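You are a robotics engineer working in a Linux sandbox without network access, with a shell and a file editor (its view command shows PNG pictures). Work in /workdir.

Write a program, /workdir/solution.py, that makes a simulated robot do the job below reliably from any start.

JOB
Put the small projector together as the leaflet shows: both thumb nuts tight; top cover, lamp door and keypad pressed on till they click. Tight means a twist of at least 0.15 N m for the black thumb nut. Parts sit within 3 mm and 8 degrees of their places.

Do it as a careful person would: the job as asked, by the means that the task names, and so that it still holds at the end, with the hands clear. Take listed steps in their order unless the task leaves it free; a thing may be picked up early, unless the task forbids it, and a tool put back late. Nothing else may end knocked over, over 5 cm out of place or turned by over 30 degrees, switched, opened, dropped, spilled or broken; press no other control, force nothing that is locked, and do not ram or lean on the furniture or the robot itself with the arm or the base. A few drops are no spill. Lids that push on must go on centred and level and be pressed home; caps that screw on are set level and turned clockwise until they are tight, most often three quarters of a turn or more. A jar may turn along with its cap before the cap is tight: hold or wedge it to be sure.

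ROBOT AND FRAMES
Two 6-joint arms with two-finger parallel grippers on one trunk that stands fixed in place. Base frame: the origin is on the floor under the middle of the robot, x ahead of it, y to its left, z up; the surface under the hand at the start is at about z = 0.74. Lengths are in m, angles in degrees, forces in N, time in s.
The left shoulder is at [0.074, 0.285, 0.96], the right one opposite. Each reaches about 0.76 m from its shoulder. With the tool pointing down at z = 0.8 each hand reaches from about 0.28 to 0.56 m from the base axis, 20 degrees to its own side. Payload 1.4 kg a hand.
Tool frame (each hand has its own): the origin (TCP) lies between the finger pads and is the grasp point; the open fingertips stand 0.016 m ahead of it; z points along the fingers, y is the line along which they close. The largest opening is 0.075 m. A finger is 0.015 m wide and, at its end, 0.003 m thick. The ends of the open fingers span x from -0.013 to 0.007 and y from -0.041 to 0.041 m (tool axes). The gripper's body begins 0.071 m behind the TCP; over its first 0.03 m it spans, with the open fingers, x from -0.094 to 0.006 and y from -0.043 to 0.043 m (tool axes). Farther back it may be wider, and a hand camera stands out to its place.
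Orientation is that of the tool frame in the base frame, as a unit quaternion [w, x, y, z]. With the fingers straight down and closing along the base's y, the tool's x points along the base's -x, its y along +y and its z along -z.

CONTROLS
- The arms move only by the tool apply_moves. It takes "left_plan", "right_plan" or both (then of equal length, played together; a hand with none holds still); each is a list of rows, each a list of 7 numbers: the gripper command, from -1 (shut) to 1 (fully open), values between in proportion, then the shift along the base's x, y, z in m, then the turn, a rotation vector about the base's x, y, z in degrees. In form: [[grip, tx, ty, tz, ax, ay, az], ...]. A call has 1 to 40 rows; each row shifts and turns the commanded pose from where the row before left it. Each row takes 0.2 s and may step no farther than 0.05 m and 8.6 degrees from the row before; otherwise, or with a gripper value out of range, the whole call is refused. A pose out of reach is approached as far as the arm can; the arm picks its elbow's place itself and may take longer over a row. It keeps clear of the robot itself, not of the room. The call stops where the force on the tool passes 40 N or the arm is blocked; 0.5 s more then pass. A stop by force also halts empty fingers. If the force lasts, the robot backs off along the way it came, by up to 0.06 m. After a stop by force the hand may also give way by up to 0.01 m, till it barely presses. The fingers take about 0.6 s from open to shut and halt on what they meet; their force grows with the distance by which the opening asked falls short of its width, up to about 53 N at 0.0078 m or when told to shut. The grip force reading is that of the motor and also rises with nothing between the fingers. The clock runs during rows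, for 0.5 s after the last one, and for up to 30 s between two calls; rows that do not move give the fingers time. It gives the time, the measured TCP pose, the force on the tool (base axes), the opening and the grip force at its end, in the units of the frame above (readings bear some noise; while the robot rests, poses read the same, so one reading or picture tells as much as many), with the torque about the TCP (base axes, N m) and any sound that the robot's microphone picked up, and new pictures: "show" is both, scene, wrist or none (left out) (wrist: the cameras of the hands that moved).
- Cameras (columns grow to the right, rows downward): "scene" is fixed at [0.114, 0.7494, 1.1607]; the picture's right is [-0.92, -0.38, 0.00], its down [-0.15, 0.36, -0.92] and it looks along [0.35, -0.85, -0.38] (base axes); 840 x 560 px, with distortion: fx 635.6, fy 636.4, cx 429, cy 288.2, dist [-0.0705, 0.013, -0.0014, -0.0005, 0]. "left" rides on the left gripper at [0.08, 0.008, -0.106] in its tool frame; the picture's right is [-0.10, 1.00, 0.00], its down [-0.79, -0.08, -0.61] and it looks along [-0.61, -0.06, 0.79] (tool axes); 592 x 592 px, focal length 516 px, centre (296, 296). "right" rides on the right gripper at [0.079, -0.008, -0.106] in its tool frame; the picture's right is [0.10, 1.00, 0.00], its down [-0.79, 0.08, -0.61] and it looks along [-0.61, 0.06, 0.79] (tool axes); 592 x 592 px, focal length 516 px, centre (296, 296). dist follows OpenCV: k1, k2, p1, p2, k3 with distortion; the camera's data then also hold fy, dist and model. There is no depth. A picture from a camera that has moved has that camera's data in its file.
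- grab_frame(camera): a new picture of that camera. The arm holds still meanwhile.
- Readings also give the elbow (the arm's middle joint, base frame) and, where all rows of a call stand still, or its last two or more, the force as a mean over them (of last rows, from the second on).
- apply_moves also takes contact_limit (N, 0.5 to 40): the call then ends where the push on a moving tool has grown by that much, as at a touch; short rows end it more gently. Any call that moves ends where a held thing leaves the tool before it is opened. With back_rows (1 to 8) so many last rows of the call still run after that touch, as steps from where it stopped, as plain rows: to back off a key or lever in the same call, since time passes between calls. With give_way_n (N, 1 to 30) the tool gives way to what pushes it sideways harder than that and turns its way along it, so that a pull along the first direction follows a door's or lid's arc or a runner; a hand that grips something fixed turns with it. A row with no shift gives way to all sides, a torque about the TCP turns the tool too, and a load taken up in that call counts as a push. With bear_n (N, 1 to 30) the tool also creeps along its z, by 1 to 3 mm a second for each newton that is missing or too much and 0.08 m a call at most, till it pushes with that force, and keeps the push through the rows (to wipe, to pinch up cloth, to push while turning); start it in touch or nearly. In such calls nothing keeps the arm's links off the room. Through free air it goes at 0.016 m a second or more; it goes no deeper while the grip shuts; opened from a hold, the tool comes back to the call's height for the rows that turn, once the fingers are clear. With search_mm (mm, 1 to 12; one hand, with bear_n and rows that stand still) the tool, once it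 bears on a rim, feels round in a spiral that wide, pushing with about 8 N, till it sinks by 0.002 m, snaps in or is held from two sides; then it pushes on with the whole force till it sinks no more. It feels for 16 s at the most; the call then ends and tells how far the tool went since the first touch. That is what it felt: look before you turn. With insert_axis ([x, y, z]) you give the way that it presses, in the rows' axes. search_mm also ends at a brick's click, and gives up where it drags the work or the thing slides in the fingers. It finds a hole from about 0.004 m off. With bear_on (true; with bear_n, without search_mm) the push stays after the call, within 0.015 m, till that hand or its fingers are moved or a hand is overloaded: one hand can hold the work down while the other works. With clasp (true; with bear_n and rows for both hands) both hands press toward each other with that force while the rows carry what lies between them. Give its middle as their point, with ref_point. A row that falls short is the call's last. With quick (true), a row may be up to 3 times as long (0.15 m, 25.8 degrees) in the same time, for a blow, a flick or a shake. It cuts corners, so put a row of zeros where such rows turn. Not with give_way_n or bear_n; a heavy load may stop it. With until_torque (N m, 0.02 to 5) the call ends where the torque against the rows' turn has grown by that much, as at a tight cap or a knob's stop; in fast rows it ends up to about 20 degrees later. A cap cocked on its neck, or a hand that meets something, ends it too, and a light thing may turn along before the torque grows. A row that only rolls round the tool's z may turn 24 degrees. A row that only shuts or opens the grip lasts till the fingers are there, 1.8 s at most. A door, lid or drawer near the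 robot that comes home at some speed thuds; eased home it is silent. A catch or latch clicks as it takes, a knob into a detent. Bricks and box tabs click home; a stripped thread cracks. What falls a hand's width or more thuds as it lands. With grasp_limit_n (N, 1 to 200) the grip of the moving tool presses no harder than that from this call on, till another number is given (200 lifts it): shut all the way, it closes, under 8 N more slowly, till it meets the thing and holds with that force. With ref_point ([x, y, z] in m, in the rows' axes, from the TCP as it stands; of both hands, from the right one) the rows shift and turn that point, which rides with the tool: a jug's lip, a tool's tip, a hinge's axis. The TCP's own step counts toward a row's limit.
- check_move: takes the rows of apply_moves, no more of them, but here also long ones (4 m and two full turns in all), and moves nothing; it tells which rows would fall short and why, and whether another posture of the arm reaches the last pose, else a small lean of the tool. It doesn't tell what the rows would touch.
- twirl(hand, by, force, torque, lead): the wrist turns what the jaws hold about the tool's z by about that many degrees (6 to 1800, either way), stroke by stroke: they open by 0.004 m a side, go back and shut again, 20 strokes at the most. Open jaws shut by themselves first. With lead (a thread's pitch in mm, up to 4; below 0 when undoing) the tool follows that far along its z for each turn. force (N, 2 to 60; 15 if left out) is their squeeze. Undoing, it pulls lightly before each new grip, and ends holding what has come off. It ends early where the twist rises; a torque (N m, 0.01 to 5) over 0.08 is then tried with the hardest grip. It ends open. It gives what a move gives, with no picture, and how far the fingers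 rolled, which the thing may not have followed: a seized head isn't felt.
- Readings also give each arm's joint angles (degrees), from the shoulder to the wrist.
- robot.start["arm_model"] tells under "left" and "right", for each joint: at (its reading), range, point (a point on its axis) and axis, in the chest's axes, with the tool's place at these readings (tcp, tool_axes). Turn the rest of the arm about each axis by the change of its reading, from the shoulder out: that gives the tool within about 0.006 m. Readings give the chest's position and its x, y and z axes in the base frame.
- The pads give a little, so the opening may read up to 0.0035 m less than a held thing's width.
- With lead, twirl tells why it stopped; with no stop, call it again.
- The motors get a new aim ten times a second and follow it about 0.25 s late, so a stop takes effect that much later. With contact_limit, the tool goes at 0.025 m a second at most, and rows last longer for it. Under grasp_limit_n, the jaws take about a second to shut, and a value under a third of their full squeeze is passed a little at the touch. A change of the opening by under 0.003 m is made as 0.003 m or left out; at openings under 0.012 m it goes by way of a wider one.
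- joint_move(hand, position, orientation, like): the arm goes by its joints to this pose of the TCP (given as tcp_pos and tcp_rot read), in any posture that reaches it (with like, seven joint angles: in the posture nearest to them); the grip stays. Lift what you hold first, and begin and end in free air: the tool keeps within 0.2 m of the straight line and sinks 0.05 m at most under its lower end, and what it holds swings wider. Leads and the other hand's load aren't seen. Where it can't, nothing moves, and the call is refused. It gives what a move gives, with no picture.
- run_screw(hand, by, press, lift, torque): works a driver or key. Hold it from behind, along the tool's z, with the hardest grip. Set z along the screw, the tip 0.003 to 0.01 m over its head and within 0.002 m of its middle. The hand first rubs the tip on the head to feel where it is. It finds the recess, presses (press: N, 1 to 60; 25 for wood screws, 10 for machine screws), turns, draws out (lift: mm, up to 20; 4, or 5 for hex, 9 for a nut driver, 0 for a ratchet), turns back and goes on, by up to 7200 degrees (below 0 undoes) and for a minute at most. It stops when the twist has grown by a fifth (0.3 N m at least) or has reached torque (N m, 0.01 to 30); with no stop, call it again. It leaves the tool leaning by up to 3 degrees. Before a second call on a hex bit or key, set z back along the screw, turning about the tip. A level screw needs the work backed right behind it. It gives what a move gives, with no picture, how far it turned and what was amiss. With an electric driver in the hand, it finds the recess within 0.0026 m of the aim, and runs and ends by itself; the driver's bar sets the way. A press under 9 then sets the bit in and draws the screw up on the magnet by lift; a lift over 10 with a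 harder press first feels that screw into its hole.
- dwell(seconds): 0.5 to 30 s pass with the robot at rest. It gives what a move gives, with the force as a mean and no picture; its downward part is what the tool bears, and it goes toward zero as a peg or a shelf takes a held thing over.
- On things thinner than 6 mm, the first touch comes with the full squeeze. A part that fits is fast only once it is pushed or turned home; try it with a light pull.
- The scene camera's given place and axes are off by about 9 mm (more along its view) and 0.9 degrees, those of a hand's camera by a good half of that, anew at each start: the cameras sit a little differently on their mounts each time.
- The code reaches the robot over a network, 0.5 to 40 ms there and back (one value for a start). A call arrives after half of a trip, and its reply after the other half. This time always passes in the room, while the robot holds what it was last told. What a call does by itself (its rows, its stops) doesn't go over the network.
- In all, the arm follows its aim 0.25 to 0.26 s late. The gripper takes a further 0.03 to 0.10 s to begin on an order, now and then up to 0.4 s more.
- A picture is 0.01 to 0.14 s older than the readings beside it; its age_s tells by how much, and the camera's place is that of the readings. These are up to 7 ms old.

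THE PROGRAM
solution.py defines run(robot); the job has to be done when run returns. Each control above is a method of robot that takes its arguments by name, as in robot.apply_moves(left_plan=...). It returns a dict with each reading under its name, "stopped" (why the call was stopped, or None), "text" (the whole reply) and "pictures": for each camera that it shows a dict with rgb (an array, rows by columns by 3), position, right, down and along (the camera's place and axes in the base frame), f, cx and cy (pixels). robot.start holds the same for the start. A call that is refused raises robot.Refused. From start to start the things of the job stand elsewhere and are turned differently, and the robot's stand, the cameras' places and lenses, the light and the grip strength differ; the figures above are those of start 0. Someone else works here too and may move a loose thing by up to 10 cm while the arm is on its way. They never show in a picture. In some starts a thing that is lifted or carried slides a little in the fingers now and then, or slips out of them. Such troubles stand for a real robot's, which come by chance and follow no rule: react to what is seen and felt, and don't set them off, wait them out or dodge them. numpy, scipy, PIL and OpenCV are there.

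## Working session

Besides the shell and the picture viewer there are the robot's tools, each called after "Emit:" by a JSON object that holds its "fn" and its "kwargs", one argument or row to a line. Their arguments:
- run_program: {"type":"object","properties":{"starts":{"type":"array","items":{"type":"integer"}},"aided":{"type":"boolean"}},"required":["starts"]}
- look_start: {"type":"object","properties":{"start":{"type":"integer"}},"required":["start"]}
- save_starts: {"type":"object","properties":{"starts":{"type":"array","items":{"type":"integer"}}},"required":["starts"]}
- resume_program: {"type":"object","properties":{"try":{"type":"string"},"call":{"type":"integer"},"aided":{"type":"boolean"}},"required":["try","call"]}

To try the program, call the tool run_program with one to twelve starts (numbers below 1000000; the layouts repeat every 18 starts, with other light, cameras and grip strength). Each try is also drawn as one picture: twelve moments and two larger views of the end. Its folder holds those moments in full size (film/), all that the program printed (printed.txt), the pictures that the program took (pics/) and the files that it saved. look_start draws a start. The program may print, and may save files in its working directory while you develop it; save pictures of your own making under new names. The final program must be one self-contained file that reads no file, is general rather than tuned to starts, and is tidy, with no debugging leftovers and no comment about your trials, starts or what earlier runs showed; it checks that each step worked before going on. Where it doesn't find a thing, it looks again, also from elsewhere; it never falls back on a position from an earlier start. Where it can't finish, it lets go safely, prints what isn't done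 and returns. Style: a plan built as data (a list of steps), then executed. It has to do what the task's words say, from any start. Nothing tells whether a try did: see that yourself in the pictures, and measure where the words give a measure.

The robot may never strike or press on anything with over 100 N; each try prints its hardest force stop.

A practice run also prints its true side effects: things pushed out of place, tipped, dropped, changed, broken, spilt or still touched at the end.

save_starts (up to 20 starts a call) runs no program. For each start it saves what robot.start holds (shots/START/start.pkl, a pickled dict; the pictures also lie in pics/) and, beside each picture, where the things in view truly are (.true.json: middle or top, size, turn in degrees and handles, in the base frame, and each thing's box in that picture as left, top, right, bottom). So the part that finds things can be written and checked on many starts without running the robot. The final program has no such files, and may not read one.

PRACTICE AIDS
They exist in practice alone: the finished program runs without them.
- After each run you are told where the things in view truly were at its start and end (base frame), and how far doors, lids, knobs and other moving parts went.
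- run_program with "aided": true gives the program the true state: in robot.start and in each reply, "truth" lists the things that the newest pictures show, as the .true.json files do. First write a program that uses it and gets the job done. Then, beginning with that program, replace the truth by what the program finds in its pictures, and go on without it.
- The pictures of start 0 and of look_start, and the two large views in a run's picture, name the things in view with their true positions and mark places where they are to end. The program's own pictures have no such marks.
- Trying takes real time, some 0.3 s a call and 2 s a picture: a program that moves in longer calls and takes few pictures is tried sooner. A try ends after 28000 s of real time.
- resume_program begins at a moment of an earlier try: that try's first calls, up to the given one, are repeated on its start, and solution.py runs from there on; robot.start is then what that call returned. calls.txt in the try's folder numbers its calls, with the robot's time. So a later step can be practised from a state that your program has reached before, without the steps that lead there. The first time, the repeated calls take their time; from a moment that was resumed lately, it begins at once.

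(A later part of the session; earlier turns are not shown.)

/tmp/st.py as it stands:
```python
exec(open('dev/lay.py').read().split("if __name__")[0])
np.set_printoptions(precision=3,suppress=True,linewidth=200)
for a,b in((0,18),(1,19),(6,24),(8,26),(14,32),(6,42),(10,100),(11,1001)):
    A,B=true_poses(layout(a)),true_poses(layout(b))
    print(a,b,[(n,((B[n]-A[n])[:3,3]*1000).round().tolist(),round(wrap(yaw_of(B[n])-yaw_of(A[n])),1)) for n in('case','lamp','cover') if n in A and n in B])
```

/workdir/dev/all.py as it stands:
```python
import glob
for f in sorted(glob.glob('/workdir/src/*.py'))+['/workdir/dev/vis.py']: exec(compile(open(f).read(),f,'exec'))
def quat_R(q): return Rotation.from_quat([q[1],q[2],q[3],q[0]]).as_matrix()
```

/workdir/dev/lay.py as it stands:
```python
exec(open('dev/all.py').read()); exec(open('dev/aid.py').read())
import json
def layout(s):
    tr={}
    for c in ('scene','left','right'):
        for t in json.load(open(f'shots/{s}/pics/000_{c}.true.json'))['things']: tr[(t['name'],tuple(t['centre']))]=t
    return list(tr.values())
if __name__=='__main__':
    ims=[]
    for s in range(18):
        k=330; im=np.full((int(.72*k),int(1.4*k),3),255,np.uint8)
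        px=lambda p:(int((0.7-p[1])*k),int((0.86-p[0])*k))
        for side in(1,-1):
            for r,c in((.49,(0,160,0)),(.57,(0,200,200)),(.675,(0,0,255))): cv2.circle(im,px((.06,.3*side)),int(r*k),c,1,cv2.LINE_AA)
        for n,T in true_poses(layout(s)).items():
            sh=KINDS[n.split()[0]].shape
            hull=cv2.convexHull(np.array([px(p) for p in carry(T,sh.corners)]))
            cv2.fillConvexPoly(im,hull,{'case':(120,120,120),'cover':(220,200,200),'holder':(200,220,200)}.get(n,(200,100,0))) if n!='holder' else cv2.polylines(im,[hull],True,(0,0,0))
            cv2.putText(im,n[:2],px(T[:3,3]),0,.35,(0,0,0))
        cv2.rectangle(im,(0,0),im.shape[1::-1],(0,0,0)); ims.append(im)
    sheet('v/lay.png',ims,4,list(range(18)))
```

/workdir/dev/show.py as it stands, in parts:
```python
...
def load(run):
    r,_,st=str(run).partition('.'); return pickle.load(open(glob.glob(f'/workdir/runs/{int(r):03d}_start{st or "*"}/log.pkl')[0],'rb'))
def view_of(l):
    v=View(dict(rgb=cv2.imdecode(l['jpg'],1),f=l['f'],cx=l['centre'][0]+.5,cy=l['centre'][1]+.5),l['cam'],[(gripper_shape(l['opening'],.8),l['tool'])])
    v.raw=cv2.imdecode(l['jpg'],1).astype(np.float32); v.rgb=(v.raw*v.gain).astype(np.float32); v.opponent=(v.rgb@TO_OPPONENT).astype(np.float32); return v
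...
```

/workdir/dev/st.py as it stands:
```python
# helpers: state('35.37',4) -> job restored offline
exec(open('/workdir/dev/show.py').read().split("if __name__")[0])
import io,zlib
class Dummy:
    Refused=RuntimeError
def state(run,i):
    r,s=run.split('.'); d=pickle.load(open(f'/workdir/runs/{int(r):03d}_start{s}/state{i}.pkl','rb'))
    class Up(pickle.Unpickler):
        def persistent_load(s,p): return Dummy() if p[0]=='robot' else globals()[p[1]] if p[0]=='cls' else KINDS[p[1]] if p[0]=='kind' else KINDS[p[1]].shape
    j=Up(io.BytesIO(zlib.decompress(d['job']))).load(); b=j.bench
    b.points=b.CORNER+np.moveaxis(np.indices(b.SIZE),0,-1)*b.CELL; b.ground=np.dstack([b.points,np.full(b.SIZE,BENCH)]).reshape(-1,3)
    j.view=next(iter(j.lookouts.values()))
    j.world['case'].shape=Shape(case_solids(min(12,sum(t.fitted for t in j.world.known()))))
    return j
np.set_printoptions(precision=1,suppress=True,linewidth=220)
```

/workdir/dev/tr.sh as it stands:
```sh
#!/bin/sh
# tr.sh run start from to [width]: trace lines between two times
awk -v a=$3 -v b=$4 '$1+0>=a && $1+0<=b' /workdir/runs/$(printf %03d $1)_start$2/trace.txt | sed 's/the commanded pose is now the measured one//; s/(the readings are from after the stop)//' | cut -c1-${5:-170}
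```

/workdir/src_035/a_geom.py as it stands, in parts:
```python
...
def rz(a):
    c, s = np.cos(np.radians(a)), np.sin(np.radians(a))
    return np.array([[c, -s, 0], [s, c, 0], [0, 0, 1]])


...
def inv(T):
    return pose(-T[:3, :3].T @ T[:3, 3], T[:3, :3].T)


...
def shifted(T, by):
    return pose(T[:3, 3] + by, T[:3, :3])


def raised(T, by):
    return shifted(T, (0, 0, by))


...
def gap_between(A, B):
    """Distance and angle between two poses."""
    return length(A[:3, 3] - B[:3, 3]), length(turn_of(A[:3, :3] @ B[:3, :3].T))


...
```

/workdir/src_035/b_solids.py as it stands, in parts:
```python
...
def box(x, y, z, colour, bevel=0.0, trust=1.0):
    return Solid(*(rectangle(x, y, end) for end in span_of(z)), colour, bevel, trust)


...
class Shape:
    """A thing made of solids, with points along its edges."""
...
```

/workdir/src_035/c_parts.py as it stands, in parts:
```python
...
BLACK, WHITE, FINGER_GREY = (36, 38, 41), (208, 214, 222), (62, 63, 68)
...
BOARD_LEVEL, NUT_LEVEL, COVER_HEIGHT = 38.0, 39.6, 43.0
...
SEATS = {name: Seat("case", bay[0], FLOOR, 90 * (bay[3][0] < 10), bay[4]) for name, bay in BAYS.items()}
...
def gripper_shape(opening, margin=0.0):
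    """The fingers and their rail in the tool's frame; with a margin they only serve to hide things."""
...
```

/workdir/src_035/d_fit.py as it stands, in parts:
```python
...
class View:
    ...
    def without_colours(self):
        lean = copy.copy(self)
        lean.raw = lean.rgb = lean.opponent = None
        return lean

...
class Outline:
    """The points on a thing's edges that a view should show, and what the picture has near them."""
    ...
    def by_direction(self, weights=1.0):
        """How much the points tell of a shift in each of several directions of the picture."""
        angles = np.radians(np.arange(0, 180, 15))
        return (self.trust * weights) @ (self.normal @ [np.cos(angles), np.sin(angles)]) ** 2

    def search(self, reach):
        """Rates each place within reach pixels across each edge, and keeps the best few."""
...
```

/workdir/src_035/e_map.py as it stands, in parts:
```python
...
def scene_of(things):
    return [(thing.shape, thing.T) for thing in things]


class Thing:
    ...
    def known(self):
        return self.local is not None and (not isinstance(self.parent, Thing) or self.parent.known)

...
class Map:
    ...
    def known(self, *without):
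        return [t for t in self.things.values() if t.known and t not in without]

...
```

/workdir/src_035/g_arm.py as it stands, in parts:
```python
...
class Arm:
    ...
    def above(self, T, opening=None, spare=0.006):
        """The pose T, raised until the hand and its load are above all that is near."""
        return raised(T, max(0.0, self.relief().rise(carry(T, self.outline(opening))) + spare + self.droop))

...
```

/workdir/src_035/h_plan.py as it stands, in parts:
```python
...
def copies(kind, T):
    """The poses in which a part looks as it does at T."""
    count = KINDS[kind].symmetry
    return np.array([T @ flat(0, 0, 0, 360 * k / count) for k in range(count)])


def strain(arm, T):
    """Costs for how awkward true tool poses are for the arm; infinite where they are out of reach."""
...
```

```bash
cd /workdir && python dev/show.py 35.50 183 183r -c=2 -z=3.2 "-box=(392,200,592,480)" && cp v/s.jpg v/s1.jpg; sed -n 95,153p src/d_fit.py; sed -n 168,262p src/d_fit.py
```

```text
        depth, thing, face = np.full(len(rays), 9.0), np.full(len(rays), -1), np.full(len(rays), -1)
        colour = np.tile(TABLE_COLOUR * 0.88, (len(rays), 1))
        back = inv(self.camera)
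        for index, (shape, T) in enumerate(scene):
            faces = shape.cast(back @ T, rays, depth)
            hit = faces >= 0
            thing[hit], face[hit] = index, faces[hit]
            colour[hit] = lit(shape, T, faces[hit], rays[hit], self.camera)
        return depth, thing, face, colour


SWELL = 0.6


class Outline:
    """The points on a thing's edges that a view should show, and what the picture has near them."""

    def __init__(self, view, shape, T, others=(), most=900):
        self.view = view
        local = inv(view.camera) @ T
        e = shape.edge_points
        sight = e[:, :3] - inv(local)[:3, 3]
        front1, front2 = np.sum(sight * e[:, 6:9], 1) < 0, np.sum(sight * e[:, 9:12], 1) < 0
        rim = front1 != front2
        seen = carry(local, e[:, :3])
        keep = (rim | (front1 & front2 & (e[:, 12] == 0))) & (seen[:, 2] > 0.03) & view.inside(view.pixels(seen), 4)
        keep = np.flatnonzero(keep)
        if len(keep) > 3 * most:
            keep = keep[np.linspace(0, len(keep) - 1, 3 * most).astype(int)]
        e, sight, rim, seen = e[keep], sight[keep], rim[keep], seen[keep]
        across = np.cross(sight, e[:, 3:6])
        across /= np.linalg.norm(across, axis=1)[:, None] + 1e-12
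        n1, n2, bevel = e[:, 6:9], e[:, 9:12], e[:, 13:14] * (1 - e[:, 12:13])
        across *= np.where(np.sum(across * (n1 + n2), 1) < 0, -1, 1)[:, None]
        normal = (across @ local[:3, :3].T)[:, :2]
        normal /= np.linalg.norm(normal, axis=1)[:, None] + 1e-12
        spots = view.pixels(seen)
        n = len(spots)
        scene = [(shape, T), *others, *view.fingers]
        probes = np.vstack([spots + normal * step for step in (-0.6, 0.6, -2.0, 2.0)])
        depth, thing, face, colour = (a.reshape(4, n, *a.shape[1:]) for a in view.draw(probes, scene))
        own = (thing == 0) & (shape.owner[face * (thing == 0)] == e[:, 15])
        good = (own[0] | own[1]) & (depth[:2].min(0) > seen[:, 2] - 0.002)
        good &= ~((thing[2:] > 0) & (depth[2:] < seen[:, 2])).any(0)
        self.inner, self.outer = colour[2] @ TO_OPPONENT, colour[3] @ TO_OPPONENT
        contrast = np.linalg.norm(self.outer - self.inner, axis=1)
        good &= (contrast > 14) & (np.abs(colour[0] - colour[2]).max(1) + np.abs(colour[1] - colour[3]).max(1) < 25)
        nearer = np.where((np.sum(across * n1, 1) < np.sum(across * n2, 1))[:, None], n1, n2)
        points = e[:, :3] - bevel * np.where(rim[:, None], nearer, (n1 + n2) / 2)
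        good = np.flatnonzero(good)
        if len(good) > most:
            good = good[np.linspace(0, len(good) - 1, most).astype(int)]
        self.points, self.normal, self.solid = points[good], normal[good], e[good, 15].astype(int)
        self.inner, self.outer = self.inner[good], self.outer[good]
        self.trust = e[good, 14] * np.clip(contrast[good] / 50, 0.3, 1) * np.where(rim[good] | (bevel[good, 0] == 0), 1, 0.4)
        self.spots = view.pixels(carry(local, self.points))

    def __len__(self):
        return len(self.points)
        level = np.einsum("nsc,nc->ns", shades, wanted / contrast)
        slope = level[:, 4:] - level[:, :-4]
        before, after = shades[:, 1:-11], shades[:, 11:-1]
        step = after - before
        rise = level[:, 11:-1] - level[:, 1:-11]
        likeness = np.clip(rise / (np.linalg.norm(step, axis=2) + 2), 0, 1) ** 2
        weights = np.array([0.5, 1.0, 1.0])
        off = sum(np.sum(((found - due[:, None]) * weights) ** 2, 2) for found, due in ((before, self.inner), (after, self.outer)))
        middle = slope[:, 4:-4]
        quality = np.clip(middle / (0.3 * contrast + 3), 0, 1) * likeness / (1 + off / 60 ** 2)
        left, right = slope[:, 3:-5], slope[:, 5:-3]
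        quality *= (middle >= left) & (middle > right)
        best = np.argsort(-quality, 1)[:, :4]
        pick = lambda a: np.take_along_axis(a, best, 1)
        bend = np.minimum(pick(left + right - 2 * middle), -1e-6)
        self.found = steps[6:-6][best] + np.clip(0.25 * pick(left - right) / bend, -0.25, 0.25)
        self.quality = pick(quality)

    def misses(self, local, spread):
        """For a pose in the camera: pixels to the matching edges, their weights, the points, the slopes."""
        seen = carry(local, self.points)
        moved = np.sum((self.view.pixels(seen) - self.spots) * self.normal, 1)
        miss = self.found - moved[:, None]
        weight = self.quality / (1 + (miss / spread) ** 2) ** 2
        best = weight.argmax(1)
        rows = np.arange(len(best))
        slopes = np.c_[self.normal, -np.sum(self.normal * seen[:, :2], 1) / seen[:, 2]] * (self.view.f / seen[:, 2:])
        return miss[rows, best], weight[rows, best] * self.trust, seen, slopes

    def best_shift(self, reach):
        """The shift in the picture that puts the most points on edges."""
        grid = np.mgrid[-reach:reach + 1, -reach:reach + 1].reshape(2, -1).T
        grid = grid[np.hypot(*grid.T) <= reach]
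        steps = np.arange(-reach, reach + 1)
        table = (self.quality[:, :, None] / (1 + ((self.found[:, :, None] - steps) / 2.0) ** 2)).max(1)
        index = np.rint(self.normal @ grid.T).astype(int) + reach
        votes = self.trust @ np.take_along_axis(table, index, 1)
        return grid[np.argmax(votes * (1 - 0.1 * np.sum(grid ** 2, 1) / reach ** 2))]


class Fit:
    """A fitted pose, the share of edge points that matched, in all and in the worst direction, and the picture's information."""

    def __init__(self, T, share=0.0, worst=0.0, count=0, information=None):
        self.T, self.share, self.worst, self.count = T, share, worst, count
        self.information = np.zeros((6, 6)) if information is None else information


def twist(T, reference):
    """Shift (mm) and turn (degrees) that take the reference pose to T."""
    return np.r_[(T[:3, 3] - reference[:3, 3]) * 1000, turn_of(T[:3, :3] @ reference[:3, :3].T)]


def twisted(T, by):
    return pose(T[:3, 3] + by[:3] / 1000, turn(by[3:]) @ T[:3, :3])


def belief(shift, turning, axes=np.eye(3)):
    """Information matrix of spreads in mm and degrees along and about the given axes."""
    spreads = np.r_[np.ones(3) * shift, np.ones(3) * turning]
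    frame = np.kron(np.eye(2), axes)
    return frame @ np.diag(spreads ** -2.0) @ frame.T


def fit_pose(view, shape, T, prior, others=(), reach=14, expected=None):
    """Moves a thing's model from pose T onto its edges in the picture, all of which may show a little too far out or in."""
    expected = T if expected is None else expected
    back, R = inv(view.camera), view.camera[:3, :3]
    result = Fit(T)
    for span, spreads in ((reach, (5, 4, 3, 3, 2)), (7, (3, 2, 2, 1.5)), (4, (1.5, 1, 1, 1))):
        if span > reach:
            continue
        outline = Outline(view, shape, T, others)
        if len(outline) < 12:
            return Fit(T)
        outline.search(span)
        if span > 7:
            shift = outline.best_shift(span)
            depth = carry(back @ T, outline.points)[:, 2].mean()
            T = shifted(T, R @ np.r_[shift * depth / view.f, 0])
        noise = 0.5 * np.sqrt(max(1.0, outline.trust.sum() / 25))
        for spread in spreads:
            miss, weight, seen, slopes = outline.misses(back @ T, spread)
            slopes = slopes @ R.T
            arms = carry(view.camera, seen) - T[:3, 3]
            J = np.c_[slopes / 1000, np.radians(np.cross(arms, slopes))]
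            weighted = (J - weight @ J / (weight.sum() + (noise / SWELL) ** 2)).T * weight / noise ** 2
            information, pull = weighted @ J, weighted @ miss - prior @ twist(T, expected)
            T = twisted(T, np.linalg.solve(information + prior, pull))
        miss, weight = outline.misses(back @ T, 2.5)[:2]
        matched = np.clip(weight / outline.trust / 0.35, 0, 1) * (np.abs(miss) < 1.8)
        worst = np.min((outline.by_direction(matched) + 4) / (outline.by_direction() + 4))
        result = Fit(T, float(matched @ outline.trust / outline.trust.sum()), float(worst), len(outline), information)
    return result
```

View /workdir/v/s1.jpg

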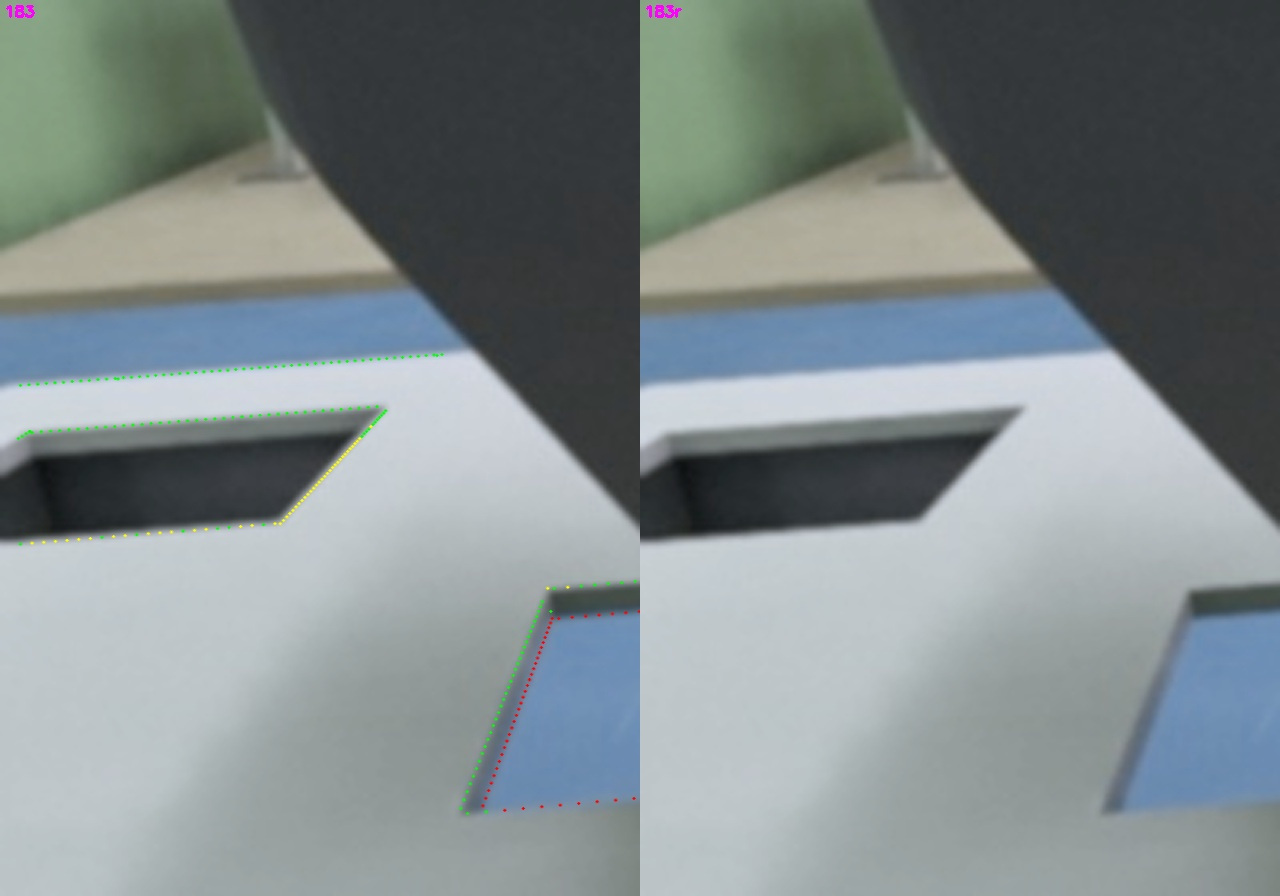

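```bash
cd /workdir && cat > dev/peek.py <<'E'
exec(open('dev/st.py').read())
import re,time
for d in sorted(glob.glob('runs/03[045]_start*')):
    run=d[5:8]+'.'+d.split('start')[1]
    t=open(d+'/trace.txt').read(); m=re.search(r'INSERT cover (\w+) tilt (\S+) *\n.*?see#(\d+) (.*)',t)
    if not m: continue
    L=load(run); l=L[int(m.group(3))]; j=state(run,18); arm=j.arms[m.group(1)]; w=j.world
    view=view_of(l).without_colours(); view.mask=gripper_shape(l['opening'],.8)
    case=w['case']; local=inv(l['tool'])@l['things']['cover']
    S=min(copies('cover',SEATS['cover'].S),key=lambda S:gap_between(case.T@S,l['things']['cover'])[1])
    arm.held=w['cover']; w['cover'].parent=arm.eye; w['cover'].local=local; arm.opening=arm.grip=l['opening']
    T=arm.above(raised(case.T@S,SEATS['cover'].entry)@inv(local),spare=0.014)
    block, parts = Shape([box(105, 75, (0, COVER_HEIGHT), WHITE)]), scene_of(t for t in w.known() if t.parent is case)
    def seen(P):
        view.camera, view.fingers = P @ inv(arm.eye.fingers), [(view.mask, P)]
        return Outline(view, case.shape, case.T, parts + [(block, P @ local)]).by_direction().min()
    t0=time.time(); out=[]
    for far,up in ((0.04,0),(0.07,0),(0.1,0),(0.13,0),(0.16,0),(0.07,0.04),(0.1,0.04),(0.13,0.04)):
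        Ps=[arm.above(raised(shifted(T, rz(a)[:, 0] * far),up)) for a in range(0,360,30)]
        out.append(max([seen(P) for P in Ps if strain(arm,P)<4],default=-1))
    print(run,'tilt',m.group(2),'at %.0f'%seen(T),'used %.0f'%seen(l['tool']),np.array(out).round(),re.search(r'case[^|]*',m.group(4)+' case -').group(0),'%.1fs'%(time.time()-t0))
E
python dev/peek.py
```

```text
030.31 tilt -10 at 0 used 17 [ 1. 34. 57. 59. 15. 26. 50. 10.] case 0.97/266 d0.7,0.1  3.2s
030.33 tilt 0 at 0 used 15 [ 4. 30. 29. 25. 31. 23. 20. 19.] case 0.95/180 d0.9,0.1  2.3s
030.44 tilt 0 at 0 used 2 [ 8. 22. 27. 39. 10. 18. 30. 13.] case 0.96/115 d0.9,0.4  3.2s
034.35 tilt 18 at 0 used 1 [ 0. 12. 18. 23. 27.  0. 17. 20.] case 0.89/137 d1.4,0.1  1.6s
034.36 tilt 10 at 0 used 28 [ 1. 11. 18. 22. 25.  7. 13. 22.] case 0.93/162 d1.6,0.2  2.4s
034.38 tilt 10 at 0 used 0 [ 0.  6. 19. 21. 22.  1. 11. 19.] case 0.40/110 d0.4,0.0 REJ  1.9s
034.40 tilt 18 at 0 used 17 [ 0. 14. 20. 27. 31.  0.  0.  0.] case 0.96/152 d1.5,0.4  1.9s
034.41 tilt 0 at 0 used 23 [15. 36. 36. 21. 63. 39. 45. 51.] case 0.78/264 d1.3,0.1  2.2s
034.46 tilt 10 at 0 used 5 [ 2.  8. 26. 33. 24.  4. 12. 20.] case 0.95/141 d1.2,0.1  2.1s
035.37 tilt -9 at 0 used 37 [ 1. 34. 59. 16. 16. 27.  3. 15.] case 0.90/0.81/234 d1.5,0.1  3.0s
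035.39 tilt 10 at 21 used 22 [13. 12.  6. 35.  5. 32. 25.  7.] case 0.84/0.84/175 d4.2,0.3 case - 2.0s
035.50 tilt 32 at 0 used 4 [ 0.  4. 12.  5. 11.  0. 12.  0.] case 0.30/0.34/89 d0.5,0.1 REJ case - 2.4s
035.52 tilt -0 at 0 used 36 [ 5. 39. 33. 41. 25. 26. 46. 47.] case 0.89/0.83/198 d1.3,0.1  3.6s
035.54 tilt 10 at 0 used 26 [ 0. 15. 19. 23. 23.  1. 11. 17.] case 0.88/0.82/228 d1.3,0.2  2.4s
035.56 tilt 10 at 0 used 2 [ 0. 17. 16. 27. 23.  0. 25. 25.] case 0.91/0.81/57 d1.4,0.2 case - 2.3s
035.60 tilt 0 at 19 used 58 [62. 54. 43. 45.  0. 54. 45. 18.] case 0.94/0.93/203 d2.3,0.1 case - 2.5s
035.65 tilt 10 at 17 used 17 [12.  8.  5.  0.  3. 24. 22. 10.] case 0.93/0.89/195 d1.7,0.2 case - 1.9s
```

```bash
cd /workdir && for s in 37 52 56 60 54; do echo "== $s"; grep -n -B3 -A1 "TROUBLE\|FORGET" runs/035_start$s/trace.txt | grep -v "40 N\|RECOVER None\|^--" | awk -F'[-:]' '{ $1=""; print }' | cut -c1-150 | awk -v s=$s '!(s==37 && $1+0>415 && $1+0<850)'; done | grep -v "scan#\|RECOVER\|FIND" | head -90
```

```text
== 37
  127.1     see#16 ballast 0.80/0.70/487 d0.1,0.3 | case 0.90/0.88/190 d4.1,0.3 | cover 0.92/0.88/33 d1.0,0.2 | holder 0.92/0.86/70 d2.3,0.1 | video 0
  130.5     settled [ 2.1  0.1  0.9  0.1  0.3  0.1] 3s
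  131.7     descended [ 1.1  0.9  0.9  0.   0.2  0.3]
  137.6   FORGET ballast
  137.6     see#17 holder 0.52/0.55/84 d0.3,0.0 | video 0.93/0.91/598 d0.2,0.0 | ballast 0.04/0.04/540 d6.3,0.3 REJ | filter 0.75/0.70/366 d0.2,0.1 | 
  137.6   TROUBLE the ballast card is not where it was
 1143.9   SET video [544.  48.]  90 lean 0
 1149.0     see#138 video 0.82/0.75/888 d0.2,0.2 | holder 0.85/0.72/102 d0.8,0.2
 1151.9       ! apply_moves {} {'stopped'  'stopped in row 5 (left hand)  the held thing left the tool; the commanded pose is now the measured one'}
 1151.9   TROUBLE stopped in row 5 (left hand)  the held thing left the tool; the commanded pose is now the measured one
 1151.9   FORGET video
 1754.9     see#196 cover 0.76/0.74/194 d1.8,0.1 | holder 0.79/0.74/286 d1.7,0.1
 1754.9   INSERT cover right tilt  20
 1758.3       ! apply_moves {} {'stopped'  'stopped in row 6 (right hand)  the held thing left the tool; the commanded pose is now the measured one'}
 1758.3   TROUBLE stopped in row 6 (right hand)  the held thing left the tool; the commanded pose is now the measured one
 1758.3   FORGET cover
== 52
  150.4     see#19 case 0.91/0.89/900 d0.6,0.6 | cover 1.00/0.99/267 d1.9,0.2 | keypad 0.88/0.76/357 d0.7,0.1 | speaker 0.94/0.89/129 d1.0,0.1 | nut 1
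  150.4   SET case [ 420.  540.] 90 lean 0
  159.1     see#20 case 0.84/0.79/900 d0.4,0.3
  160.8   TROUBLE something is in the way of the right hand
== 56
  133.9     see#19 case 0.84/0.80/900 d1.6,0.3 | mains 0.83/0.82/356 d2.7,0.3 | fan 1.00/1.00/91 d0.6,0.1 | blower 0.98/0.97/259 d0.4,0.1 | nut 1 1.00
  133.9   SET case [480. 420.] 90 lean 0
  143.1     see#20 case 0.91/0.88/900 d0.4,0.3
  144.8   TROUBLE something is in the way of the left hand
== 60
  351.2     closed 49.2 29.3
  352.0     see#45 fan 0.83/0.75/246 d1.8,0.4 | case 0.92/0.92/237 d1.3,0.2
  352.0   INSERT fan left tilt 0
  358.7   FORGET lamp
  358.7     see#46 fan 0.79/0.73/216 d0.2,0.0 | case 0.95/0.94/600 d0.1,0.0 | lamp 0.00/0.08/73 d0.0,0.0 REJ
== 54
  212.9     seated [ 0.4  0.7  0.5  0.3  0.2  0.2]
  212.9 STEP 3 fit the optical unit call 121
  212.9   PICK optics right at [ 366.1  259.7] tilt  0 w 24 
  220.6   FORGET optics
  220.6     see#29 case 0.96/0.94/646 d0.2,0.0 | holder 0.59/0.43/80 d0.2,0.0 | optics 0.02/0.03/741 d0.2,0.0 REJ | ballast 0.87/0.86/440 d0.1,0.1 | f
  220.6   TROUBLE the optical unit is not where it was
```

```bash
cd /workdir && dev/tr.sh 35 37 105 150 260; python dev/show.py 35.37 15 16 17 -c=3 -z=0.85 && cp v/s.jpg v/s1.jpg; awk '/STEP 14 /,/STEP 15 /' runs/035_start60/trace.txt | cut -c1-150 | grep -v "settled"; awk '/STEP 22 /,/STEP 23 /' runs/035_start39/trace.txt | cut -c1-150 | grep -v "settled" | tail -22
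```

```text
 105.9     descended [-1.4  0.4 -1.2  0.2  0.4  0.2]
 108.6     see#13 case 0.99/0.97/111 d2.6,0.2 | optics 0.50/0.45/643 d0.6,0.2 REJ | mains 0.80/0.78/368 d0.5,0.1 | lamp~ 0.86/0.82/478 d2.3,0.3 | fan 0.99/0.99/216 d0.2,0.1 | ballast 0.88/0.89/98 d0.4,0.0
 108.6   PICK ballast right at [ 573.3 -242. ] tilt 18 w 56 
 115.3     see#14 mains 0.91/0.80/665 d2.0,0.1 | lamp 0.99/0.99/175 d1.9,0.1 | ballast 0.96/0.93/549 d0.2,0.5 | blower 0.96/0.95/110 d0.7,0.1
 118.5     settled [-0.2  0.6  0.6  0.4  0.2  0.3] 3s
 119.7     descended [-0.1  0.7 -0.3  0.4  0.1  0.3]
 121.0     closed 55.2 26.8
 121.7     see#15 ballast 0.84/0.75/487 d0.4,0.5 | mains 0.95/0.92/289 d1.1,0.1 | lamp 0.99/0.99/164 d0.3,0.1 | blower 0.82/0.78/94 d0.5,0.0 | spacer 1~ 1.00/1.00/28 d0.4,1.1
 121.7   SET ballast [424.  48.] -30 lean 0
 127.1     see#16 ballast 0.80/0.70/487 d0.1,0.3 | case 0.90/0.88/190 d4.1,0.3 | cover 0.92/0.88/33 d1.0,0.2 | holder 0.92/0.86/70 d2.3,0.1 | video 0.93/0.91/669 d0.9,0.2 | filter 0.60/0.28/371 s8 d0.6,0.3 | speaker 0.99/0.99/125 d0.4,0.2 | spacer 2~ 0.95/0.92
 130.5     settled [-2.1 -0.1 -0.9 -0.1  0.3  0.1] 3s
 131.7     descended [-1.1  0.9 -0.9 -0.   0.2  0.3]
 137.6   FORGET ballast
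 137.6     see#17 holder 0.52/0.55/84 d0.3,0.0 | video 0.93/0.91/598 d0.2,0.0 | ballast 0.04/0.04/540 d6.3,0.3 REJ | filter 0.75/0.70/366 d0.2,0.1 | speaker 0.98/0.98/213 d0.4,0.1 | nut 1 0.99/0.98/130 d0.1,0.2 | nut 2 0.97/0.94/133 d0.0,0.1 | spacer 2~ 0.90/0
 137.6   TROUBLE the ballast card is not where it was
 137.6   RECOVER ballast
 139.1   FIND case ['ballast']
 143.9     scan#18 right case:2.3 optics:1.9 video:2.0 nut 1:1.9 filter:2.1 spacer 2:1.7 nut 2:1.8 lamp:2.4 ballast:1.5 cover:2.5 fan:2.1 speaker:2.2 wheel:2.6 holder:2.1 | missing 0
 143.9   PICK blower right at [ 537.  -349.7] tilt 25 w 46 
 755.6 STEP 14 put on the first thumb nut call 504
 755.6   PICK nut 1 left at [316.7 382.2] tilt -0 w 22 
 762.1     see#99 cover 0.97/0.81/42 d0.4,0.0 | nut 1 0.99/0.99/111 d2.1,0.1
 766.2     descended [-0.  -0.7 -0.3 -0.2  0.1 -0.2]
 767.5     closed 21.9 29.1
 768.4     see#100 nut 1 0.94/0.94/80 d0.7,0.3 | keypad 0.90/0.84/216 d1.1,0.1
 768.4   INSERT nut 1 left tilt 0
 774.2     see#101 nut 1 0.95/0.95/80 d0.6,0.4 | case 0.96/0.93/289 d1.9,0.3 | cover 0.89/0.87/193 d0.6,0.2
 777.9     see#102 nut 1 0.92/0.91/78 d0.3,0.0 | case 0.95/0.93/272 d1.1,0.1 | cover 0.92/0.92/170 d0.7,0.1
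 783.4     touches [-2.6  4.7 -1.5 -0.1  0.1 -0. ]
 784.7     see#103 nut 1 0.94/0.92/75 d0.4,0.3 | case 0.95/0.93/265 d0.3,0.0 | cover 0.86/0.82/191 d0.2,0.1
 784.7     rim 811.5
 788.4     felt False [ 0.4  0.7  6.4 -0.2  0.1 -0. ] [-1.5, -0.2, 3.9] z 811.3
 788.4     see#104 nut 1 0.95/0.94/69 s25 d3.0,0.8 | case 0.97/0.96/252 d1.1,0.0 | cover 0.94/0.94/164 d0.3,0.1
 788.4     touches [-2.4 -0.7 -2.6  0.2 -0.5 -0.1]
 790.5     see#105 nut 1 0.93/0.92/68 d0.1,0.2 | case 0.95/0.92/270 d0.9,0.1 | cover 0.90/0.89/183 d0.2,0.0
 794.2     felt False [-0.1  1.1  4.5 -0.   0.3  0. ] [0.5, -1.7, 4.1] z 811.5
 800.2     felt False [0.2 0.6 4.6 0.2 0.1 0.2] [0.0, 0.0, 2.8] z 811.6
 806.4     felt False [-0.7  0.8  4.7  0.1  0.1  0. ] [-0.2, 0.3, 4.5] z 811.7
 807.7     see#106 nut 1 0.99/0.99/68 d0.1,0.3 | case 0.95/0.93/281 d0.2,0.0 | cover 0.91/0.89/191 d0.2,0.0
 812.9     felt False [-0.3  0.8  4.2 -0.4  0.1  0.1] [1.2, -1.3, 4.2] z 811.3
 818.8     felt True [0.6 1.3 2.1 0.3 0.1 0.1] [1.9, -1.5, 3.4] z 809.2
 819.5     closed 20.5 29.1
 824.3     stroke 170 0.02 () [10, 9, 9] [-2.1 -1.9 -4.9  0.4  0.5  0. ] 4.9 0.09 20.5
 828.1     see#107 case 0.91/0.89/384 d1.7,0.1 | nut 1 0.74/0.65/88 d1.8,0.5
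 828.1     seated [ 0.4 -0.5  3.9  0.4  0.2 -4.5]
 828.1 STEP 15 tighten the first thumb nut call 558
1388.2     see#167 cover 0.44/0.18/83 d1.2,0.1 REJ | door 0.98/0.96/319 d1.6,0.2
1394.1     descended [-1.6 -0.  -1.1 -0.3 -0.  -0. ]
1395.3     closed 5.9 53.5
1396.1     see#168 door 0.95/0.88/202 d1.1,0.2 | cover 0.42/0.20/69 d1.7,0.1 REJ
1396.1   INSERT door right tilt -20
1400.2     see#169 door 0.57/0.37/263 d0.3,0.4 | cover 0.99/0.98/184 d2.3,0.2
1405.7     see#170 door 0.50/0.35/263 d0.1,0.2 | cover 0.98/0.98/179 d0.6,0.0
1410.5     touches [-3.1 -2.4 -1.8  0.3 -0.1  0.1]
1412.2     see#171 door~ 0.87/0.86/153 d0.3,2.7 | cover 0.98/0.96/191 d0.8,0.1
1412.2     rim 838.8
1422.7     felt False [-0.6  0.4  5.5 -0.2 -0.2  0.2] [-0.3, 1.1, 4.5] z 840.3
1422.7     see#172 door 0.71/0.69/197 d0.1,0.1 | cover 0.99/0.98/175 d3.2,0.3
1422.7     touches [ 1.2 -2.5  1.  -0.1 -0.3 -0.1]
1424.9     see#173 door 0.65/0.63/197 d0.1,0.2 | cover 0.99/0.98/183 d1.2,0.1
1430.8     felt False [-1.1  1.   3.3  0.3  0.3  0. ] [3.9, 2.5, 4.0] z 838.0
1437.3     felt False [-0.9  0.6  3.3  0.2  0.6 -0.1] [1.7, 0.9, 5.3] z 837.9
1444.0     felt False [-1.6 -0.2  2.9  0.   0.2 -0. ] [-2.2, 0.2, 4.4] z 837.6
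1445.7     see#174 door 0.70/0.68/197 d0.1,0.2 | cover 0.97/0.96/203 s9 d1.5,0.1
1451.1     felt True [-0.2  0.7  0.5  0.3  0.4  0.1] [-4.0, -2.0, 2.0] z 835.6
1454.6     see#175 cover 1.00/0.99/168 d0.1,0.0 | door 0.80/0.72/252 d1.0,1.1
1454.6     seated [ 0.4  0.   0.9  0.5  0.9 -0.4]
1454.6 STEP 23 press the lamp door home call 990
```

View /workdir/v/s1.jpg

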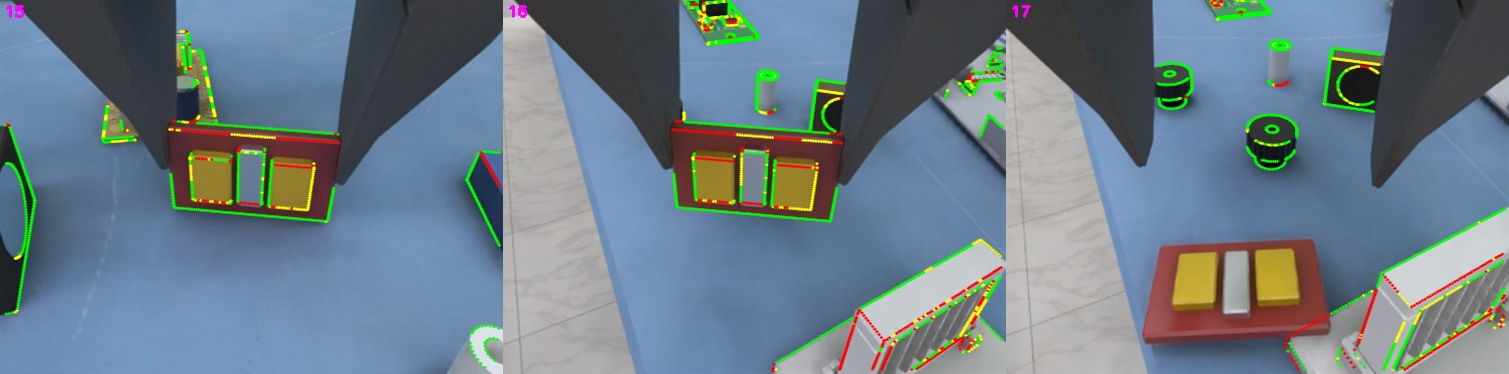

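```bash
cd /workdir && python - <<'E'
import re,glob,collections
c=collections.Counter(); bad=collections.Counter()
for f in sorted(glob.glob('runs/0[23]*_start*/trace.txt')):
    L=open(f).read().split('\n')
    for i,l in enumerate(L):
        m=re.search(r'SET (\w+).* lean (\d+)',l)
        if m and m.group(2)=='0':
            c[m.group(1)]+=1
            for k in L[i+1:i+8]:
                if 'PICK' in k or 'STEP' in k: break
                if 'FORGET '+m.group(1) in k: bad[m.group(1)]+=1; print(f[5:17],l.strip(),'|',[x.strip()[:70] for x in L[i+1:i+7] if 'TROUBLE' in x][:1]); break
print(c,bad)
E
cat src/f_room.py | sed -n 1,161p
```

```text
028_start7/t 532.2   SET mains [448. 240.] -60 lean 0 | ['550.9   TROUBLE the mains board is not where it was']
030_start44/ 381.4   SET blower [ 544. -240.] -165 lean 0 | ['384.5   TROUBLE stopped in row 7 (right hand): the held thing left the']
034_start34/ 454.2   SET mains [496. -72.] -45 lean 0 | ['481.4   TROUBLE the mains board is not where it was']
034_start47/ 519.3   SET mains [ 496. -552.] -105 lean 0 | ['543.5   TROUBLE the mains board is not where it was']
035_start37/ 121.7   SET ballast [424.  48.] -30 lean 0 | ['137.6   TROUBLE the ballast card is not where it was']
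035_start37/ 1143.9   SET video [544. -48.] -90 lean 0 | ['1151.9   TROUBLE stopped in row 5 (left hand): the held thing left the']
035_start50/ 802.4   SET mains [496.  24.] -105 lean 0 | ['820.9   TROUBLE the mains board is not where it was']
Counter({'case': 32, 'nut': 22, 'spacer': 19, 'mains': 18, 'blower': 16, 'optics': 16, 'cover': 16, 'door': 16, 'lamp': 14, 'ballast': 12, 'fan': 11, 'video': 11, 'keypad': 9, 'speaker': 7, 'filter': 4, 'wheel': 3}) Counter({'mains': 4, 'blower': 1, 'ballast': 1, 'video': 1})


# ------------------------------------------------------------ room for the hand

FULL_OPENING = 0.075
MARGINS = (1, 2, 3, 4, 6, 9)
SQUEEZE_COST = {0: np.inf, 1: 7.0, 2: 2.2, 3: 0.9, 4: 0.4, 6: 0.15, 9: 0.0}
CAMERA_SPOT = np.array([0.08, 0.0, -0.106])


def hand_points():
    """Points on the fingers (y as of a shut hand) and on the rail and the camera, with room to spare."""
    sections = np.array(FINGER_SECTIONS)[::-1]
    finger = []
    for z in [*np.arange(16, -30, -3.0), *np.arange(-32, -65, -6.0)]:
        x0, x1, y0, y1 = (np.interp(z, sections[:, 0], column) for column in sections[:, 1:].T)
        step = 3.0 if z > -30 else 6.0
        finger += [(x, y1, z) for x in np.linspace(x0, x1, int((x1 - x0) / step) + 2)]
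        finger += [(x, y, z) for x in (x0, x1) for y in np.linspace(y0, y1, int((y1 - y0) / step) + 2)[:-1]]
    rail = [(x, y, z) for x in range(-102, 23, 8) for y in range(-72, 73, 8) for z in (-56, -90) if z == -56 or x > 10]
    camera = np.mgrid[-12:13:8, -28:29:8, -22:3:8].reshape(3, -1).T @ ry(-37.7).T + CAMERA_SPOT * 1000
    return np.array(finger) / 1000, np.vstack([rail, camera]) / 1000


FINGER_POINTS, BODY_POINTS = hand_points()


def gripper_points(opening):
    finger = FINGER_POINTS + (0, opening / 2, 0)
    return np.vstack([finger, finger * (1, -1, 1), BODY_POINTS])


def box_points(shape, step=0.02):
    """Points throughout the box round a shape."""
    lines = [np.linspace(a, b, int((b - a) / step) + 2) for a, b in zip(shape.low, shape.high)]
    return np.stack(np.meshgrid(*lines), -1).reshape(-1, 3)


class Relief:
    """The heights of a scene in cells of 1 mm, widened by each of the margins and, for travel, by more."""

    def __init__(self, scene, ground=BENCH):
        tops = []
        for shape, T in scene:
            tops += np.split(carry(T, shape.corners), shape.starts[1:])
        everything = np.vstack(tops + [[(0.4, 0, 0)]] * (not tops))[:, :2]
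        self.corner = everything.min(0) - 0.03
        self.size = np.ceil((everything.max(0) + 0.03 - self.corner) * 1000).astype(int)
        heights = np.full(self.size[::-1], ground, np.float32)
        for top in sorted(tops, key=lambda top: top[:, 2].max()):
            outline = cv2.convexHull(np.rint((top[:, :2] - self.corner) * 16000).astype(np.int32))
            cv2.fillConvexPoly(heights, outline, float(top[:, 2].max()), shift=4)
        self.layers = []
        for margin in range(1, MARGINS[-1] + 1):
            if margin in MARGINS:
                self.layers.append(heights)
            heights = cv2.dilate(heights, cv2.getStructuringElement(cv2.MORPH_CROSS if margin % 2 else cv2.MORPH_RECT, (3, 3)))
        self.wide, self.top = cv2.dilate(heights, np.ones((25, 25), np.uint8)), float(heights.max())

    def cells(self, points):
        x, y = np.clip(np.rint((points[:, :2] - self.corner) * 1000).astype(int), 0, self.size - 1).T
        return y, x

    def clearance(self, points):
        """About how many mm the points keep from the scene, also while they rise straight up."""
        points = points[points[:, 2] < self.top + 0.003]
        cells, passed = self.cells(points), 0
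        for margin, layer in zip(MARGINS, self.layers):
            if np.any(points[:, 2] < layer[cells] + min(margin, 6) * 0.00025):
                break
            passed = margin
        return passed

    def rise(self, points):
        """How far the points must rise to be above all that is near them."""
        return float(np.max(self.wide[self.cells(points)] - points[:, 2]))


def scene_view(picture):
    K = np.array([[picture["f"], 0, picture["cx"]], [0, picture.get("fy", picture["f"]), picture["cy"]], [0, 0, 1]])
    plain = K.copy()
    plain[1, 1] = picture["f"]
    rgb = cv2.undistort(np.asarray(picture["rgb"]), K, np.asarray(picture.get("dist", np.zeros(5)), float), None, plain)
    return View({**picture, "rgb": rgb}, camera_pose(picture))


class Bench:
    """A grid that tells where the bench may be, where things may stand on it, and where it is bare."""

    CELL, CORNER, SIZE = 0.004, np.array([0.16, -0.72]), (200, 360)
    COARSE = np.s_[3:180:6, 15:-15:6]

    def __init__(self, overview):
        self.points = self.CORNER + np.moveaxis(np.indices(self.SIZE), 0, -1) * self.CELL
        self.ground = np.dstack([self.points, np.full(self.SIZE, BENCH)]).reshape(-1, 3)
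        self.places = self.ground.reshape(*self.SIZE, 3)[self.COARSE].reshape(-1, 3) + (0, 0, 0.01)
        self.votes = np.zeros((2, *self.SIZE))
        shown, bare = self.as_shown(overview, np.zeros(overview.size[::-1], bool))
        _, parts, stats, _ = cv2.connectedComponentsWithStats(cv2.morphologyEx(bare, cv2.MORPH_OPEN, disc(2)))
        top = cv2.findNonZero((parts * (stats[parts, 4] > 0.02 * stats[1:, 4].max()) > 0).astype(np.uint8))
        self.top = cv2.fillConvexPoly(np.zeros(self.SIZE, np.uint8), cv2.boxPoints(cv2.minAreaRect(top)).astype(np.int32), 1)
        taken = cv2.morphologyEx(cv2.erode(self.top, disc(3)) & shown & (1 - bare), cv2.MORPH_OPEN, disc(1))
        first_row = top[..., 1].min()
        self.top[first_row:] |= 1 - shown[first_row:]
        self.possible = cv2.dilate(self.top, disc(10))
        self.possible[0] = 0
        self.promise = np.maximum(cv2.dilate(taken, disc(6)), 0.2 * cv2.dilate(self.top, disc(4)))

    def as_shown(self, view, hidden):
        """The cells that a view shows, and those that it shows bare."""
        seen = carry(inv(view.camera), self.ground)
        pixels = view.pixels(seen)
        column, row = np.clip(np.rint(pixels), 0, np.array(view.size) - 1).astype(int).T
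        shown = view.inside(pixels, 3) & (seen[:, 2] > 0.05) & ~hidden[row, column]
        return np.array([shown, shown & (view.bare[row, column] > 0.5)], np.uint8).reshape(2, *self.SIZE)

    def note(self, view, scene):
        self.votes += self.as_shown(view, view.hidden | view.cover(scene, 8))

    def is_free(self, spot, views, scene):
        """Whether the views show nothing but the scene on these cells; notes what else they show."""
        odd = np.zeros(self.SIZE, np.uint8)
        for view in views:
            shown, bare = self.as_shown(view, view.hidden | view.cover(scene, 10))
            odd |= cv2.morphologyEx(shown - bare, cv2.MORPH_OPEN, disc(1)) & spot
        if odd.sum() > 10:
            self.block(cv2.dilate(odd, disc(4)))
        return odd.sum() <= 10

    def block(self, cells):
        self.votes[0] += 50 * cells

    def cells(self, points):
        index = np.clip(np.rint((points[..., :2] - self.CORNER) / self.CELL).astype(int), 0, np.array(self.SIZE) - 1)
        return index[..., 0], index[..., 1]

    def covered(self, scene):
        grid = np.zeros(self.SIZE, np.uint8)
        for shape, T in scene:
            x, y = self.cells(carry(T, shape.corners))
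            cv2.fillConvexPoly(grid, cv2.convexHull(np.c_[y, x].astype(np.int32)), 1)
        return grid

    def leaflet_pose(self, scene):
        """The leaflet's foot is where a wide stretch that is not bare begins behind the things."""
        taken = np.sign(self.votes[0] - 2 * self.votes[1]) * cv2.erode(self.top, disc(8))
        taken = np.where(self.covered(scene), -1, taken).astype(np.float32)
        offsets, best = np.moveaxis(np.mgrid[-35:36, -65:66], 0, -1) * self.CELL, []
        for yaw in range(-15, 16, 3):
            x, y = np.moveaxis(offsets @ rz(yaw)[:2, :2], -1, 0)
            pattern = (np.abs(y) < 0.22) * (x > -0.02) * (x < 0.06) * np.sign(x)
            scores = cv2.filter2D(taken, -1, pattern.astype(np.float32), borderType=cv2.BORDER_CONSTANT)
            scores[self.points[..., 0] < 0.5] = -np.inf
            best.append((scores.max(), flat(*self.points.reshape(-1, 2)[scores.argmax()], BENCH, yaw)))
        return max(best, key=lambda item: item[0])[1]

    def room(self, scene=()):
        """For each cell, how far it is from the bench's edge and from these things."""
        bare = (self.votes[1] > 0.55 * self.votes[0]).astype(np.uint8)
        bare = np.where(self.votes[0] > 0, cv2.morphologyEx(bare, cv2.MORPH_CLOSE, disc(1)), cv2.morphologyEx(bare, cv2.MORPH_CLOSE, disc(12)))
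        return cv2.distanceTransform(np.pad(bare & (1 - self.covered(scene)), 1), cv2.DIST_L2, 5)[1:-1, 1:-1] * self.CELL
```

```bash
cd /workdir && dev/tr.sh 35 50 778 850 200; python dev/show.py 35.50 88 89 90 91 92 93 -c=3 -z=0.85 && cp v/s.jpg v/s1.jpg; grep -n '"mains"' -A12 src/c_parts.py | head -40
```

```text
 778.8     see#87 case 0.92/0.90/621 d0.8,0.0 | ballast 0.52/0.50/310 d1.3,1.7 | speaker 1.00/1.00/96 d0.2,0.0 | nut 1 0.98/0.96/153 d0.3,0.1 | spacer 2 0.96/0.94/135 d0.1,0.1
 778.8     seated [ 0.5  0.9 -0.8  1.6 -0.4 -0.1]
 778.8 STEP 8 fit the mains board call 479
 778.8   PICK mains right at [ 763.1 -169.5] tilt 56 w 13 
 792.6     see#88 mains 0.68/0.67/781 d2.0,0.0
 799.8     settled [ 0.7  0.2  0.5  0.2 -0.2 -0.1] 7s
 800.7     descended [ 0.2  1.1  0.7  0.1 -0.1  0. ]
 801.7     closed 12.9 25.6
 802.4     see#89 mains 0.44/0.41/620 d0.3,0.5
 802.4   SET mains [496.  24.] -105 lean 0
 808.9     see#90 mains 0.52/0.52/616 d0.2,0.2 | cover 0.44/0.52/43 d1.7,0.1 | speaker 0.87/0.81/52 d1.4,0.1 | spacer 2 0.99/0.99/80 d0.2,0.1
 812.2     settled [-1.4 -0.3 -0.2 -0.3  0.4  0.1] 3s
 814.3     descended [-2.  -1.1 -0.6 -0.4  0.3 -0.1]
 820.9     see#91 case 0.86/0.90/39 d0.3,0.0 | cover 0.50/0.44/138 d0.6,0.1 | mains 0.45/0.42/633 d3.6,0.2 REJ | spacer 2 0.98/0.94/76 d0.1,0.1
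 820.9   TROUBLE the mains board is not where it was
 820.9   RECOVER mains
 820.9   FORGET mains
 822.4   FIND case ['mains']
 827.1     scan#92 right mains:1.8 case:2.3 optics:2.1 video:1.8 nut 1:1.8 filter:2.2 spacer 2:1.9 nut 2:1.8 lamp:2.2 blower:2.4 ballast:1.5 keypad:2.3 cover:2.8 holder:2.1 spacer 1:1.8 fan:2.0 speake
 827.1   PICK mains left at [497.9  28.7] tilt 0 w 26 
 838.0     see#93 case 0.77/0.73/166 d0.6,0.0 | cover 0.67/0.60/53 d0.2,0.0 | mains 0.87/0.79/900 d1.1,0.1 | nut 1 0.93/0.88/106 d0.3,0.0
 843.4     settled [-0.1  0.7 -0.5  0.1  0.1 -0.1] 5s
 845.2     descended [-1.9  0.9  0.1  0.4  0.3 -0.1]
 846.6     closed 25.5 27.7
 847.5     see#94 mains 0.85/0.79/806 d0.9,0.4 | case 0.56/0.29/128 d1.1,0.1 REJ | nut 1 0.94/0.91/111 d0.1,0.0
 847.5   INSERT mains left tilt -0
21:    "mains": ((20, 36), (34, 8), (165, 137, 75), (40, 25), 5),
22-    "filter": ((88, -28), (6.5, 19), (215, 218, 214), (5, 25), 12),
23-    "speaker": ((90, 36), (7.5, 12), (95, 77, 62), (6, 18), 12),
24-}
25-SLOTS = {"fan": -84, "speaker": -42, "wheel": 0, "ballast": 42, "filter": 84}
26-
27-
28-def brackets(middle, half, span, colour, trust):
29-    """Four corner brackets round a part; those of a slim part join into two clips."""
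30-    (x, y), a, b = middle, half[0] + 0.45, half[1] + 0.45
31-    leg_x, leg_y = (a, 4) if a < 10 else (4, b) if b < 10 else (7, 7)
32-    solids = []
33-    for s in BOTH:
--
143:    "mains": Kind("mains board", mains_solids(), 2),
144-    "filter": Kind("filter", [box(25, 5, (0, 42), WHITE, 0.4), box(20.7, 5.1, (4, 37.8), (140, 143, 135))], 2),
145-    "speaker": Kind("loudspeaker", [box(18, 6, (0, 30), (84, 73, 70), 0.5), rod((0, 15.5), 12.1, 6.2, BLACK, 1)], 2),
146-    "spacer": Kind("spacer", [rod((0, 0), 6, (0, 24), (210, 218, 222)), rod((0, 0), 2.85, (23, 24.05), (113, 115, 115))], ROUND),
147-    "video": Kind("video board", video_solids(), 2),
148-    "nut": Kind("thumb nut", [rod((0, 0), 11.4, (8.4, 18), (36, 39, 43)), rod((0, 0), 7.4, (0, 8.4), (12, 15, 19)),
149-                              rod((0, 0), 2.6, (17, 18.05), (7, 7, 8))], ROUND),
150-    "keypad": Kind("keypad", keypad_solids(), 2),
151-    "door": Kind("lamp door", [box(28.5, 26.5, (6, 8.2), (150, 156, 166), 0.35), box(15.2, 3.4, (8.2, 19), (150, 156, 166), 1, 0.5),
152-                               box(25.5, 23.5, (0, 6), (50, 58, 68), trust=0.3)], 2),
153-}
154-
155-
```

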